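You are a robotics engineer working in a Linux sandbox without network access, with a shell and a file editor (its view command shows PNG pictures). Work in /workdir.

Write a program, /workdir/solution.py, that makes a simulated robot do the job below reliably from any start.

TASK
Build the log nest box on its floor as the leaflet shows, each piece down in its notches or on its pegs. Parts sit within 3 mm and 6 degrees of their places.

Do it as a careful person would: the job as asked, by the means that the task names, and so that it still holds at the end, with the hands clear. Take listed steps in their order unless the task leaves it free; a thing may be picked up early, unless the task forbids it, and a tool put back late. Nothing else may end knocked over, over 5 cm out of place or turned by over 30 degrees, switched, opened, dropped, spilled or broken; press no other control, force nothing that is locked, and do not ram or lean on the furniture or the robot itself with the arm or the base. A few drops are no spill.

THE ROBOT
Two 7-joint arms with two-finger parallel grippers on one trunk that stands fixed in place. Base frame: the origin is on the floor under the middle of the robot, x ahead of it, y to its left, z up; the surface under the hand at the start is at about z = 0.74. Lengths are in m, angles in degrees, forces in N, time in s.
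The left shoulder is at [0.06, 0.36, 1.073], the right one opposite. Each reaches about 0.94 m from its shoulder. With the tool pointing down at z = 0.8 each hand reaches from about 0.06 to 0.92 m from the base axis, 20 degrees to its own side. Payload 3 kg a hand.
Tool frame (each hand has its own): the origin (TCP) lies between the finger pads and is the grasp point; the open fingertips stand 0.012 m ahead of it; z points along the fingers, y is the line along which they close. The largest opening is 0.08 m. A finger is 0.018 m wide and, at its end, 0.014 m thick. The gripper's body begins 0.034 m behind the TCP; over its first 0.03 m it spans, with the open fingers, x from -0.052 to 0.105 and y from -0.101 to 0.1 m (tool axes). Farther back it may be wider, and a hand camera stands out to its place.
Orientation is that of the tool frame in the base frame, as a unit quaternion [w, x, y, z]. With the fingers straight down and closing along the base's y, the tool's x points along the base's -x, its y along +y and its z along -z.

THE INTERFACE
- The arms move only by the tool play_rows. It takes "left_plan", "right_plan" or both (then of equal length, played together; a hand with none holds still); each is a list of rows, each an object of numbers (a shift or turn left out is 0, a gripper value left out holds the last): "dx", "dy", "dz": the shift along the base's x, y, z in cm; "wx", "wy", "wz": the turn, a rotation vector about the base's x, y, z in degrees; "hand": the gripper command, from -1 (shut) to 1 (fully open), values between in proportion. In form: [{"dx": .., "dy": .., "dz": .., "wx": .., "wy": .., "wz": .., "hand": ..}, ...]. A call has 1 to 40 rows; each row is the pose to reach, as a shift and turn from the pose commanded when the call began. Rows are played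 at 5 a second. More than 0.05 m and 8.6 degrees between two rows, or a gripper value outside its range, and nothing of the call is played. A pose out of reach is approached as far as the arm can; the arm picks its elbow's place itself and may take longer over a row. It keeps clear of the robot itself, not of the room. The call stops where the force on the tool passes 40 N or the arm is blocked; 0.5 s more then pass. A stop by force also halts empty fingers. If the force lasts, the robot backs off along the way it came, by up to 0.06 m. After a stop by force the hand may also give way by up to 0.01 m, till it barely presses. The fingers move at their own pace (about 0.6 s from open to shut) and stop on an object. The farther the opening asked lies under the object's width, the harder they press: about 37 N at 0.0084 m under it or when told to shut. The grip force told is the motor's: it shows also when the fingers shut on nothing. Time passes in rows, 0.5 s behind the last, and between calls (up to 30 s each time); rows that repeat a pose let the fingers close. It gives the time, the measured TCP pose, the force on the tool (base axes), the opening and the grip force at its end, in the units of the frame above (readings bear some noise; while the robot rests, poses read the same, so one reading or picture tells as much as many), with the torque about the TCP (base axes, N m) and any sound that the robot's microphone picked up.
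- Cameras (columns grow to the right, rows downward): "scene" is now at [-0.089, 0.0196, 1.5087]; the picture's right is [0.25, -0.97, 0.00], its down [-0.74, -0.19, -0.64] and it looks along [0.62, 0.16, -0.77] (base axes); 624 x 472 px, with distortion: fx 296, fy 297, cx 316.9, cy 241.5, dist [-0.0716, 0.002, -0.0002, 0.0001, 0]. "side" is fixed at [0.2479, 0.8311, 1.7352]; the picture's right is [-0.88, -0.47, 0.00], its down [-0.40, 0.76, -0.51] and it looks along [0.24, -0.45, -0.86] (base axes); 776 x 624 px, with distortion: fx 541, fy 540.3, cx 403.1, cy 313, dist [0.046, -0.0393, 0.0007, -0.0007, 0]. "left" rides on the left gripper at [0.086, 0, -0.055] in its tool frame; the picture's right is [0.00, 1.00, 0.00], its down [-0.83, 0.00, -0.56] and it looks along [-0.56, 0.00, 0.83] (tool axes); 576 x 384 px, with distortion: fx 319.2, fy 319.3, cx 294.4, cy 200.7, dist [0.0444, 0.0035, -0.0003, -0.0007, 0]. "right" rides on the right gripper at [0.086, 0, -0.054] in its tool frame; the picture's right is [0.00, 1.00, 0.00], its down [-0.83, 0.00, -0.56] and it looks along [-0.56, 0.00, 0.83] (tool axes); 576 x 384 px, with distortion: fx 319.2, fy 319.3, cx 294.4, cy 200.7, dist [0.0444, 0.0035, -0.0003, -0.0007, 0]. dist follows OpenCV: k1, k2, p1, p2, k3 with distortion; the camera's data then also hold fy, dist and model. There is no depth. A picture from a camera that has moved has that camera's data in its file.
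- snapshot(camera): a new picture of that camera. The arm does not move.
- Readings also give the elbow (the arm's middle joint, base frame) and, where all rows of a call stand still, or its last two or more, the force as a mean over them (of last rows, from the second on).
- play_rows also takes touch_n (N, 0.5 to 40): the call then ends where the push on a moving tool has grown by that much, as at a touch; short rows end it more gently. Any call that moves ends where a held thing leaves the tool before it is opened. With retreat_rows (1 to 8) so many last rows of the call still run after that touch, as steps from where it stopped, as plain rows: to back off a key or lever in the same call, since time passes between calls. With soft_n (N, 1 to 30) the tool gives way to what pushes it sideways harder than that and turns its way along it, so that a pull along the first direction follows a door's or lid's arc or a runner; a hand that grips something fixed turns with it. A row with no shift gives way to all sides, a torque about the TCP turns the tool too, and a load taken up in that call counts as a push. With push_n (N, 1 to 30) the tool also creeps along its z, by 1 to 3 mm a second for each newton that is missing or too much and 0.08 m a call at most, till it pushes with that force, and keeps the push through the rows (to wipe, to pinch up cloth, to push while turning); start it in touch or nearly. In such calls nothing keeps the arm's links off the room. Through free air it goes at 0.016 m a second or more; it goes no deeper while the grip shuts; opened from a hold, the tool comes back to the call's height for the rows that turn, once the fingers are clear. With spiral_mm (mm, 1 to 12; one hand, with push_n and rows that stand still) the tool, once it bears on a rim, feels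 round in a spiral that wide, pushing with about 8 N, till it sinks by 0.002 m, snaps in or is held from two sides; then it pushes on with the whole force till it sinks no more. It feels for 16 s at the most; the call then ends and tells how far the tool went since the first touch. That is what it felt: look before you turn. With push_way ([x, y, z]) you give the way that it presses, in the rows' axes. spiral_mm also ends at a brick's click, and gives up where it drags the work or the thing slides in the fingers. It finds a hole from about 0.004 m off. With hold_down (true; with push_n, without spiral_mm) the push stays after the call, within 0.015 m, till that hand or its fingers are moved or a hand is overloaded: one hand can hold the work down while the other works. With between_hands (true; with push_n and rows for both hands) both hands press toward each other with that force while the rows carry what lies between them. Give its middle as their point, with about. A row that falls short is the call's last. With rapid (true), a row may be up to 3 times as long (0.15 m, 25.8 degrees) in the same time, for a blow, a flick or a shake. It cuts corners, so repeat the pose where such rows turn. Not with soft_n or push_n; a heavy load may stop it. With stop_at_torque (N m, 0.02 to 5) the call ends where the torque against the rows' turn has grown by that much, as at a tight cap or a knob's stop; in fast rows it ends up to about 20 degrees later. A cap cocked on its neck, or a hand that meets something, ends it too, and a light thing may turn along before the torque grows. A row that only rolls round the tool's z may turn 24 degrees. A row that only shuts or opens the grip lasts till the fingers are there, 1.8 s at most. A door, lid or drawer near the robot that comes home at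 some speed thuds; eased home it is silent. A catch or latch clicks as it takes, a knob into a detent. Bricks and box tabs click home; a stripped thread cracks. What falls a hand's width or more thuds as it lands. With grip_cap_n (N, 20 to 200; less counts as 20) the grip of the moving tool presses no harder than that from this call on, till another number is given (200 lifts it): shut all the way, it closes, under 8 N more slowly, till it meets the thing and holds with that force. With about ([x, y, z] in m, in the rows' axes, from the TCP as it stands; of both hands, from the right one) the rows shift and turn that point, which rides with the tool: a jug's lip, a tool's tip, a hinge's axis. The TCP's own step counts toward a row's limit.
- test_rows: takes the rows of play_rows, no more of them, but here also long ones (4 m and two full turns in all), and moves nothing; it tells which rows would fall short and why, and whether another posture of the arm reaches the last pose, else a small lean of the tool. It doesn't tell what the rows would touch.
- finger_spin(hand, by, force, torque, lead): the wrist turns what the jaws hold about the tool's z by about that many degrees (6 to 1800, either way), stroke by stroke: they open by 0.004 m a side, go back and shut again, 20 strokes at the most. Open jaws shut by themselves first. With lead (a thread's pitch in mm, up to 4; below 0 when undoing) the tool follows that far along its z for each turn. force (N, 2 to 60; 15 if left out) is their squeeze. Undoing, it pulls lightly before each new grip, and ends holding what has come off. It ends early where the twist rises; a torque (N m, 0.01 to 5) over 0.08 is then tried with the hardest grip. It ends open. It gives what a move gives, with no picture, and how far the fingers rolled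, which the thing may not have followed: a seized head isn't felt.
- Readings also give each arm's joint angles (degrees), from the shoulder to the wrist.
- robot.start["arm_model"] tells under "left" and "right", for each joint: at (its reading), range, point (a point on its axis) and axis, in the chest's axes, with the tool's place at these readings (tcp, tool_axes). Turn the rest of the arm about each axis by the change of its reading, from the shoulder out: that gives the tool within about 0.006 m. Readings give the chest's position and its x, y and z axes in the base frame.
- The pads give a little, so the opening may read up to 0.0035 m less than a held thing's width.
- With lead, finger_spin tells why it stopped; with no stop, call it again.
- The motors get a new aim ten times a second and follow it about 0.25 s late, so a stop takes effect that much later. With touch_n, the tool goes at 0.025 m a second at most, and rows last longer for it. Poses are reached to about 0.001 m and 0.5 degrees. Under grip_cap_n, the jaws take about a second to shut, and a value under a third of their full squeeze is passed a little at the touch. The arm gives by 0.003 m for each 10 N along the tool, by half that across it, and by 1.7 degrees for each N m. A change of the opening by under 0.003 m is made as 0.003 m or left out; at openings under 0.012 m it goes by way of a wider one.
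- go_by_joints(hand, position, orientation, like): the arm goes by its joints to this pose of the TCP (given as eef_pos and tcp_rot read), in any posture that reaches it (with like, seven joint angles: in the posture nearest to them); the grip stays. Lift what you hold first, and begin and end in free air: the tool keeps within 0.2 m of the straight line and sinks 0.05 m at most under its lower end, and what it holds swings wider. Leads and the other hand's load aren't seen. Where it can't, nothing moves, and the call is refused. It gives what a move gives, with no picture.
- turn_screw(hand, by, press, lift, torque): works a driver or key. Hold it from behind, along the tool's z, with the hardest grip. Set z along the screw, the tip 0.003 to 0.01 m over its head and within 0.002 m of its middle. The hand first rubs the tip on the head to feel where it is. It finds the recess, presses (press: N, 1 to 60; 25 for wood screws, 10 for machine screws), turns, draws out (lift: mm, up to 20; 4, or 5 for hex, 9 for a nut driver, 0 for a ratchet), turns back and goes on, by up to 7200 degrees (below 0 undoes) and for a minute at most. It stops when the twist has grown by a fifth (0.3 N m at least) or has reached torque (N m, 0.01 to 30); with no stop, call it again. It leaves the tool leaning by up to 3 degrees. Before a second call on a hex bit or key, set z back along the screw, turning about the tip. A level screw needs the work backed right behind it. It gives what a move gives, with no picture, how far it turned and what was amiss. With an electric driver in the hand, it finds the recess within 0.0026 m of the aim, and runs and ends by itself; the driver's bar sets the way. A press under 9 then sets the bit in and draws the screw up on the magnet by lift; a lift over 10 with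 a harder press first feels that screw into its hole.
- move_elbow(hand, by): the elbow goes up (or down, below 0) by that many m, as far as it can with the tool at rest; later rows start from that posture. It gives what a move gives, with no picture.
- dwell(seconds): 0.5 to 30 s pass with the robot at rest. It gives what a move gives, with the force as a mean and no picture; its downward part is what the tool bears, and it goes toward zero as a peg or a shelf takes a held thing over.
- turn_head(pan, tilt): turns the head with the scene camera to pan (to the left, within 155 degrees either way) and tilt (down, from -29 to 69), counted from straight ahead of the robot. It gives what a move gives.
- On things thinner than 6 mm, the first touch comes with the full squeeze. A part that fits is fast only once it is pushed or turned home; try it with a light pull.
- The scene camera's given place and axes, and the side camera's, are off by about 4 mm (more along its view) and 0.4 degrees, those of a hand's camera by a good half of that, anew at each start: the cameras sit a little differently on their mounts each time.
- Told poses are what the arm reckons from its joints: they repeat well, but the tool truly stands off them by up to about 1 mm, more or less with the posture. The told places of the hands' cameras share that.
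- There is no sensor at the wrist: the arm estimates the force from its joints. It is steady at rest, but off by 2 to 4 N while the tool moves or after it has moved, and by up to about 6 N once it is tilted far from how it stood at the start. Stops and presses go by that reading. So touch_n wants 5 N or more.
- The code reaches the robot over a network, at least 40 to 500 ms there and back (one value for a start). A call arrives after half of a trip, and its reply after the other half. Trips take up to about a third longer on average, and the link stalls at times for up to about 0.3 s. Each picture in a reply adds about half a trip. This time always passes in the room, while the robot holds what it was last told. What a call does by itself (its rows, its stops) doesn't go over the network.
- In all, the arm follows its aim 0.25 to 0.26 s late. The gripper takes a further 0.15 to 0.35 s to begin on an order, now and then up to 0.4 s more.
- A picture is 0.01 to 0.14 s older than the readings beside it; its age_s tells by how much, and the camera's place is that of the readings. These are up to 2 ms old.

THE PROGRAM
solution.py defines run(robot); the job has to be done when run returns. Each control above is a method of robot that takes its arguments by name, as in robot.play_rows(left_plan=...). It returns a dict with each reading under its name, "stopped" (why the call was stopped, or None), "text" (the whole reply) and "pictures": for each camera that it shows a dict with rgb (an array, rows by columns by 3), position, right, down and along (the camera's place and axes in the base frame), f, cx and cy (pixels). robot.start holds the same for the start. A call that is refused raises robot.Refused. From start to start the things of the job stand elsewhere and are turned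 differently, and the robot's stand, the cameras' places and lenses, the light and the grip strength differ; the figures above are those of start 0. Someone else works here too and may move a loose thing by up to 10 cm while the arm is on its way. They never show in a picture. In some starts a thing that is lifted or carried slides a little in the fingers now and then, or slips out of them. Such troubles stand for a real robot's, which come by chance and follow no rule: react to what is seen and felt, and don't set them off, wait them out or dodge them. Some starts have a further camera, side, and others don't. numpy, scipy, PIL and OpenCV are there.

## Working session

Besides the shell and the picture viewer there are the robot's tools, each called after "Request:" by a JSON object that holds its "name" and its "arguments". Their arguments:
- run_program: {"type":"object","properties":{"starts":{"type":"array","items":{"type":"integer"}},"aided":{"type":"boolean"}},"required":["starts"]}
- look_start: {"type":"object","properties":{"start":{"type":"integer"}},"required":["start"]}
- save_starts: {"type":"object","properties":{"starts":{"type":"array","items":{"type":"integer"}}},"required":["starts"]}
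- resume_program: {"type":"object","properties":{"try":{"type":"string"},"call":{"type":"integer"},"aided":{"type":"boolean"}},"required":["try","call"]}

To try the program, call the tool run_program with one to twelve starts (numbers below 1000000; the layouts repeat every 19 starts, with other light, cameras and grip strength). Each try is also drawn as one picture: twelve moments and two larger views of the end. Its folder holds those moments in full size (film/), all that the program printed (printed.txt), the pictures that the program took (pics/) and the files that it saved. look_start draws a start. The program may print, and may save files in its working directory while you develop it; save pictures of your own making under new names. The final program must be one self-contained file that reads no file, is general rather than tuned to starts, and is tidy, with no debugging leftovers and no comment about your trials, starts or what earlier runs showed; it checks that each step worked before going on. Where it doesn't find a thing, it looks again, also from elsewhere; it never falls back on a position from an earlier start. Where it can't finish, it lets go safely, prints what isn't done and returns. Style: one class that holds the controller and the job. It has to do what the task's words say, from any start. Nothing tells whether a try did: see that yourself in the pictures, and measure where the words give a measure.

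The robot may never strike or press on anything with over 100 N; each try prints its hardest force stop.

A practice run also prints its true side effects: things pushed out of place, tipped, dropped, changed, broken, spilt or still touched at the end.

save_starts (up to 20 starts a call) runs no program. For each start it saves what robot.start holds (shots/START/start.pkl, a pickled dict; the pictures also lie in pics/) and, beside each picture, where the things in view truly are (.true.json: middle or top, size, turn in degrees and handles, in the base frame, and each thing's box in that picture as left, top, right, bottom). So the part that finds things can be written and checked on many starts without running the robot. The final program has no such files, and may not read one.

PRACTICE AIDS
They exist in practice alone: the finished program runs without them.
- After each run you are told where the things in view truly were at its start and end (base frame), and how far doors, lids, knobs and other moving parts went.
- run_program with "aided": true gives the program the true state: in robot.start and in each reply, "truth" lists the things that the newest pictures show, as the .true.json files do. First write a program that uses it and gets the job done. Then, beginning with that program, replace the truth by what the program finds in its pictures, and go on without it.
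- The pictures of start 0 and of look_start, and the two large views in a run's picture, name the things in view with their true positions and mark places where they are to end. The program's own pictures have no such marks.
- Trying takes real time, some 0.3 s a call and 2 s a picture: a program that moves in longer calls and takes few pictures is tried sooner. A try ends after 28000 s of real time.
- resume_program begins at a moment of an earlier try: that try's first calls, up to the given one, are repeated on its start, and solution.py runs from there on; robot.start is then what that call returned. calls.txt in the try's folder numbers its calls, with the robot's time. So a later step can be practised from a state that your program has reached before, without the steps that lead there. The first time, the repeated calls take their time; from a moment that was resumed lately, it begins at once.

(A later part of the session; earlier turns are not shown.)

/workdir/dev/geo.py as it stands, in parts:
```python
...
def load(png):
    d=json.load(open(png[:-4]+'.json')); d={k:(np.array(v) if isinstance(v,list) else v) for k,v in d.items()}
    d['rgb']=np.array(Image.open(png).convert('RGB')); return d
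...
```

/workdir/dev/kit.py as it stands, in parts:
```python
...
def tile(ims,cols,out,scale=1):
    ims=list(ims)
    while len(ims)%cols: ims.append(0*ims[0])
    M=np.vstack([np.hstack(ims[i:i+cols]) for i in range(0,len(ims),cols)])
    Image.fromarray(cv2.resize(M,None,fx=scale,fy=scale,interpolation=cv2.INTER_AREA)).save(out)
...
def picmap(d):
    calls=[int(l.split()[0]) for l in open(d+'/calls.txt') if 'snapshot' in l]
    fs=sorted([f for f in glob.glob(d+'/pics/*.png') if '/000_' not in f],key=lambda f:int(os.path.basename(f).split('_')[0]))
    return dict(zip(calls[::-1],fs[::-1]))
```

```bash
cd /workdir; for s in 7 14 13 11; do echo "=== $s"; cat runs/011_start$s/log.txt | sed 's/another posture/AP/; s/ m and /m /; s/ at its end//; s/robot.s //' | awk '/^   /{printf "%s |", substr($0,4,62); next}{printf "\n%s\n   ", $0}'; echo; done
```

```text
=== 7

[-19.9, -21.1, -20.2, 135.8, -6.1, 80.2, 6.0] [-15.2, -21.8, -24.4, 135.8, -7.6, 80.4, 7.7]
   
(0.404, 0.238, 91) roof at [0.46 0.24] left yaw 107
   -32: s0.7 OK |-22: s0.7 OK |-12: s0.8 OK |0: sinf OK |12: sinf OK |22: sinf OK |32: sinf OK |
(0.404, 0.238, 91) roof at [0.46 0.24] left yaw -72
   -32: s0.3 OK |-22: s0.4 OK |-12: s0.4 OK |0: s0.4 OK |12: s0.5 OK |22: s0.5 OK |32: s0.6 OK |
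(0.404, 0.238, 91) roof at [0.46 0.24] right yaw 34
   -32: s0.4 OK |-22: s0.6 OK |-12: s1.2 OK |0: sinf  (: the arm is stretched;  0.106m 12.0 ; no clear post |12: sinf  (: the arm is stretched;  0.067m 7.0 ; no clear post |22: sinf  (: the arm is stretched;  0.14m 16.0 ; no clear post |32: sinf  (: the arm is stretched;  0.039m 5.0 ; no clear post |
(0.404, 0.238, 91) roof at [0.46 0.24] right yaw 214
   -32: sinf  (: the arm is stretched;  0.004m 0.0 ; no clear pos |-22: sinf  (: the arm is stretched;  0.133m 7.0 ; no clear pos |-12: sinf  (: the arm is stretched;  0.086m 68.0 ; no clear po |0: sinf  (: joint 7 ;  0.032m 19.0 ; no clear posture reaches  |12: sinf OK |22: sinf OK |32: sinf OK |
(0.404, 0.238, 91) roof at [0.35 0.24] left yaw 113
   -32: sinf  (: joint 2, 4 ;  0.06m 13.0 ; AP ) |-22: sinf  (: joint 4 ;  0.076m 14.0 ; AP ) |-12: sinf  (: joint 4 ;  0.067m 12.0 ; AP ) |0: sinf  (: joint 4 ;  0.055m 9.0 ; AP ) |12: sinf  (: joint 4 ;  0.044m 7.0 ; AP ) |22: sinf  (: joint 4 ;  0.032m 5.0 ; AP ) |32: s9.8  (: joint 4 ;  0.02m 3.0 ; no clear posture reaches t |
(0.404, 0.238, 91) roof at [0.35 0.24] left yaw -66
   -32: s9.5  (: body;  0.007m 3.0 ; no clear posture reaches the |-22: s9.3  (: joint 4 ;  0.064m 24.0 ; AP ) |-12: s9.5  (: joint 4 ;  0.059m 21.0 ; AP ) |0: s9.4  (: joint 4 ;  0.049m 17.0 ; AP ) |12: s8.1  (: body;  0.034m 12.0 ; AP ) |22: s6.1  (: body;  0.035m 12.0 ; AP ) |32: s3.6 OK |
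(0.404, 0.238, 91) roof at [0.35 0.24] right yaw 27
   -32: s0.2 OK |-22: s0.2 OK |-12: s0.2 OK |0: s0.2  (: other arm;  0.025m 3.0 ; AP ) |12: s0.2  (: other arm;  0.037m 4.0 ; no clear posture reaches |22: s0.3  (: other arm;  0.069m 6.0 ; no clear posture reaches |32: s0.4  (: other arm;  0.081m 7.0 ; no clear posture reaches |
(0.404, 0.238, 91) roof at [0.35 0.24] right yaw 207
   -32: s2.7  (: other arm;  0.066m 34.0 ; no clear posture reach |-22: sinf  (: other arm;  0.037m 19.0 ; no clear posture reach |-12: sinf  (: other arm;  0.032m 18.0 ; no clear posture reach |0: sinf  (: other arm;  0.035m 8.0 ; AP ) |12: sinf OK |22: sinf OK |32: sinf OK |
=== 14

[-15.1, -21.8, -24.5, 135.7, -7.5, 80.6, 7.6] [-20.2, -21.0, -20.0, 135.8, -5.9, 80.1, 5.7]
   
(0.352, 0.156, 77) roof at [0.4  0.14] left yaw 109
   -32: s0.7 OK |-22: s0.7 OK |-12: s0.8 OK |0: sinf OK |12: sinf OK |22: sinf OK |32: sinf OK |
(0.352, 0.156, 77) roof at [0.4  0.14] left yaw -70
   -32: s0.3 OK |-22: s0.4 OK |-12: s0.4 OK |0: s0.4 OK |12: s0.5 OK |22: s0.5 OK |32: s0.5 OK |
(0.352, 0.156, 77) roof at [0.4  0.14] right yaw 21
   -32: s0.1 OK |-22: s0.2 OK |-12: s0.2 OK |0: s0.3 OK |12: s0.4 OK |22: s0.7 OK |32: s1.9 OK |
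(0.352, 0.156, 77) roof at [0.4  0.14] right yaw 201
   -32: sinf OK |-22: sinf OK |-12: sinf OK |0: sinf OK |12: sinf OK |22: s2.4 OK |32: s2.3 OK |
(0.352, 0.156, 77) roof at [0.3  0.17] left yaw 115
   -32: sinf  (: joint 2, 4 ;  0.027m 4.0 ; AP ) |-22: sinf  (: joint 2, 4 ;  0.012m 2.0 ; AP ) |-12: sinf  (: joint 2, 4 ;  0.127m 17.0 ; AP ) |0: sinf  (: joint 4 ;  0.12m 15.0 ; AP ) |12: sinf  (: joint 4 ;  0.11m 12.0 ; no clear posture reaches  |22: sinf  (: joint 4 ;  0.099m 11.0 ; AP ) |32: s10.3  (: joint 4 ;  0.088m 9.0 ; no clear posture reaches |
(0.352, 0.156, 77) roof at [0.3  0.17] left yaw -64
   -32: s9.9  (: body;  0.069m 25.0 ; no clear posture reaches th |-22: s9.7  (: body;  0.05m 17.0 ; no clear posture reaches the |-12: s10.0  (: body;  0.041m 14.0 ; no clear posture reaches t |0: s9.9  (: joint 4 ;  0.023m 8.0 ; AP ) |12: s8.5  (: joint 4 ;  0.082m 28.0 ; AP ) |22: s6.4  (: body;  0.048m 16.0 ; AP ) |32: s3.7 OK |
(0.352, 0.156, 77) roof at [0.3  0.17] right yaw 11
   -32: s0.1 OK |-22: s0.1 OK |-12: s0.1 OK |0: s0.1  (: other arm;  0.04m 4.0 ; no clear posture reaches t |12: s0.2  (: other arm;  0.038m 4.0 ; no clear posture reaches |22: s0.2  (: other arm;  0.035m 4.0 ; no clear posture reaches |32: s0.3  (: other arm;  0.031m 3.0 ; no clear posture reaches |
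(0.352, 0.156, 77) roof at [0.3  0.17] right yaw 191
   -32: s2.2  (: other arm;  0.068m 11.0 ; no clear posture reach |-22: s2.2  (: other arm;  0.052m 18.0 ; no clear posture reach |-12: s2.2  (: other arm;  0.053m 18.0 ; no clear posture reach |0: s2.3  (: other arm;  0.032m 16.0 ; no clear posture reaches |12: s2.3 OK |22: sinf OK |32: sinf OK |
=== 13

[-20.8, -21.0, -19.3, 135.8, -5.9, 80.1, 5.8] [-20.1, -21.1, -20.0, 135.8, -6.1, 80.1, 6.2]
   
(0.622, 0.187, 90) roof at [0.67 0.19] left yaw 105
   -32: sinf  (: the arm is stretched;  0.057m 5.0 ; no clear pos |-22: sinf  (: the arm is stretched;  0.059m 5.0 ; AP ) |-12: sinf  (: the arm is stretched;  0.06m 5.0 ; AP ) |0: s3.6  (: the arm is stretched;  0.054m 4.0 ; AP ) |12: sinf  (: the arm is stretched;  0.036m 3.0 ; AP ) |22: sinf OK |32: sinf OK |
(0.622, 0.187, 90) roof at [0.67 0.19] left yaw -74
   -32: s0.8 OK |-22: s1.1 OK |-12: s1.5  (: the arm is stretched;  0.024m 4.0 ; AP ) |0: s3.3  (: the arm is stretched;  0.048m 9.0 ; AP ) |12: sinf  (: the arm is stretched;  0.068m 13.0 ; AP ) |22: sinf  (: the arm is stretched;  0.082m 16.0 ; no clear pos |32: sinf  (: the arm is stretched;  0.065m 13.0 ; no clear pos |
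(0.622, 0.187, 90) roof at [0.67 0.19] right yaw 48
   -32: sinf  (: the arm is stretched;  0.068m 7.0 ; no clear pos |-22: sinf  (: the arm is stretched;  0.131m 14.0 ; no clear po |-12: sinf  (: the arm is stretched;  0.029m 3.0 ; no clear pos |0: sinf  (: the arm is stretched;  0.083m 10.0 ; no clear post |12: sinf  (: the arm is stretched;  0.138m 16.0 ; no clear pos |22: sinf  (: the arm is stretched;  0.03m 4.0 ; no clear postu |32: sinf  (: the arm is stretched;  0.061m 8.0 ; no clear post |
(0.622, 0.187, 90) roof at [0.67 0.19] right yaw -131
   -32: sinf  (: the arm is stretched;  0.127m 8.0 ; no clear pos |-22: sinf  (: the arm is stretched;  0.135m 7.0 ; no clear pos |-12: sinf  (: the arm is stretched;  0.139m 7.0 ; no clear pos |0: sinf  (: the arm is stretched;  0.144m 8.0 ; no clear postu |12: sinf  (: the arm is stretched;  0.004m 0.0 ; no clear post |22: sinf  (: the arm is stretched;  0.045m 18.0 ; no clear pos |32: sinf  (: joint 7 ;  0.011m 3.0 ; no clear posture reaches  |
(0.622, 0.187, 90) roof at [0.57 0.19] left yaw 108
   -32: sinf OK |-22: sinf OK |-12: sinf OK |0: sinf OK |12: s0.7 OK |22: s0.7 OK |32: s0.6 OK |
(0.622, 0.187, 90) roof at [0.57 0.19] left yaw -71
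   -32: s0.5 OK |-22: s0.4 OK |-12: s0.4 OK |0: s0.4 OK |12: s0.3 OK |22: s0.3 OK |32: s0.3 OK |
(0.622, 0.187, 90) roof at [0.57 0.19] right yaw 42
   -32: s0.3 OK |-22: s0.3 OK |-12: s0.3 OK |0: s0.3 OK |12: s0.4 OK |22: s0.5 OK |32: s0.9 OK |
(0.622, 0.187, 90) roof at [0.57 0.19] right yaw 222
   -32: sinf OK |-22: sinf OK |-12: sinf OK |0: sinf OK |12: sinf OK |22: sinf OK |32: sinf OK |
=== 11

[-61.3, -20.9, 17.7, 135.9, 5.3, 80.1, -5.2] [-24.5, -20.7, -16.0, 135.9, -4.7, 80.1, 4.8]
   
(0.423, 0.147, 92) roof at [0.48 0.15] left yaw 118
   -32: s0.9 OK |-22: sinf OK |-12: sinf OK |0: sinf OK |12: sinf OK |22: sinf OK |32: sinf OK |
(0.423, 0.147, 92) roof at [0.48 0.15] left yaw -61
   -32: s0.3 OK |-22: s0.3 OK |-12: s0.3 OK |0: s0.4 OK |12: s0.4 OK |22: s0.5 OK |32: s0.5 OK |
(0.423, 0.147, 92) roof at [0.48 0.15] right yaw 41
   -32: s0.3 OK |-22: s0.4 OK |-12: s0.5 OK |0: s1.0 OK |12: sinf  (: the arm is stretched;  0.066m 8.0 ; AP ) |22: sinf  (: the arm is stretched;  0.01m 1.0 ; no clear postu |32: sinf  (: the arm is stretched;  0.057m 8.0 ; no clear post |
(0.423, 0.147, 92) roof at [0.48 0.15] right yaw 221
   -32: sinf  (: the arm is stretched;  0.029m 2.0 ; no clear pos |-22: sinf  (: the arm is stretched;  0.01m 1.0 ; no clear post |-12: sinf  (: joint 7 ;  0.085m 4.0 ; AP ) |0: sinf OK |12: sinf OK |22: sinf OK |32: sinf OK |
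(0.423, 0.147, 92) roof at [0.37 0.15] left yaw 126
   -32: sinf OK |-22: sinf OK |-12: sinf OK |0: sinf  (: joint 4 ;  0.092m 13.0 ; AP ) |12: sinf  (: joint 4 ;  0.096m 12.0 ; AP ) |22: sinf  (: joint 4 ;  0.093m 11.0 ; AP ) |32: sinf  (: joint 4 ;  0.086m 10.0 ; AP ) |
(0.423, 0.147, 92) roof at [0.37 0.15] left yaw -53
   -32: s4.9  (: joint 4 ;  0.018m 5.0 ; AP ) |-22: s5.1  (: joint 4 ;  0.075m 23.0 ; AP ) |-12: s5.0  (: joint 4 ;  0.06m 18.0 ; AP ) |0: s3.9 OK |12: s1.6 OK |22: s0.2 OK |32: s0.2 OK |
(0.423, 0.147, 92) roof at [0.37 0.15] right yaw 33
   -32: s0.2 OK |-22: s0.2 OK |-12: s0.2 OK |0: s0.2 OK |12: s0.2 OK |22: s0.2  (: other arm;  0.02m 2.0 ; AP ) |32: s0.2  (: other arm;  0.042m 5.0 ; no clear posture reaches |
(0.423, 0.147, 92) roof at [0.37 0.15] right yaw 213
   -32: sinf  (: other arm;  0.017m 10.0 ; no clear posture reach |-22: sinf  (: other arm;  0.006m 2.0 ; AP ) |-12: sinf OK |0: sinf OK |12: sinf OK |22: sinf OK |32: sinf OK |
```

```bash
cd /workdir && grep -B7 "PRINT Step 19" runs/010_start7/log.txt | grep -E "STOP.*left the|== step|search|PRINT" | sed 's/the commanded pose[^[]*//' | cut -c1-170; cat > /tmp/q.py <<'E'
import sys; sys.path.insert(0,'dev')
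from kit import *
ims=[]
for s,ns in ((7,(63,65,71)),(7,(157,161,163)),(8,(210,212,220)),(1,(143,145,147))):
    PM=picmap(f'runs/010_start{s}'); ks=sorted(PM)
    for n in ns:
        k=min(ks,key=lambda q:abs(q-n)); im=load(PM[k])['rgb'].copy(); cv2.putText(im,f'{s}:{k}',(5,22),0,.7,(255,255,255),2); ims.append(im)
tile(ims,3,'v/a.png',1)
E
python /tmp/q.py
```

```text
[432 806s] == step 19 ASIDE left roof [0.472 0.697] cost 1.7 open 30 grip [ 0.   0.  19.5  0.   0.   0. ] 3s
[439 825s]    search roof [-1.5 -0.3 -0.2  0.1 -0.1  0.1] score 0.88
[441 828s] STOP left stopped in row 6 (left hand): the held thing left the tool; [0.4579, 0.5977, 0.7793] [0.3, -1.9, 1.5] 0.0 {}
[441 828s] PRINT Step 19: the roof left the fingers.
[852 1222s] == step 19 ASIDE left roof [0.456 0.475] cost 1.6 open 30 grip [ 0.   0.  19.5  0.   0.   0. ] 2s
[857 1233s] STOP left stopped in row 6 (left hand): the held thing left the tool; [0.4568, 0.4761, 0.8253] [-1.4, -2.0, 1.0] 0.0 {}
[857 1233s] PRINT Step 19: the roof left the fingers.
[1141 1515s] == step 19 ASIDE left roof [0.456 0.476] cost 1.6 open 30 grip [ 0.   0.  19.5  0.   0.   0. ] 2s
[1146 1527s] STOP left stopped in row 7 (left hand): the held thing left the tool; [0.4558, 0.4751, 0.8483] [0.3, -0.1, -1.8] 0.0 {}
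[1146 1527s] PRINT Step 19: the roof left the fingers.
[1504 1874s] == step 19 ASIDE left roof [0.456 0.475] cost 1.6 open 30 grip [ 0.   0.  19.5  0.   0.   0. ] 2s
[1509 1885s] STOP left stopped in row 7 (left hand): the held thing left the tool; [0.4549, 0.4751, 0.8438] [0.3, -1.3, -1.9] 0.0 {}
[1509 1885s] PRINT Step 19: the roof left the fingers.
```

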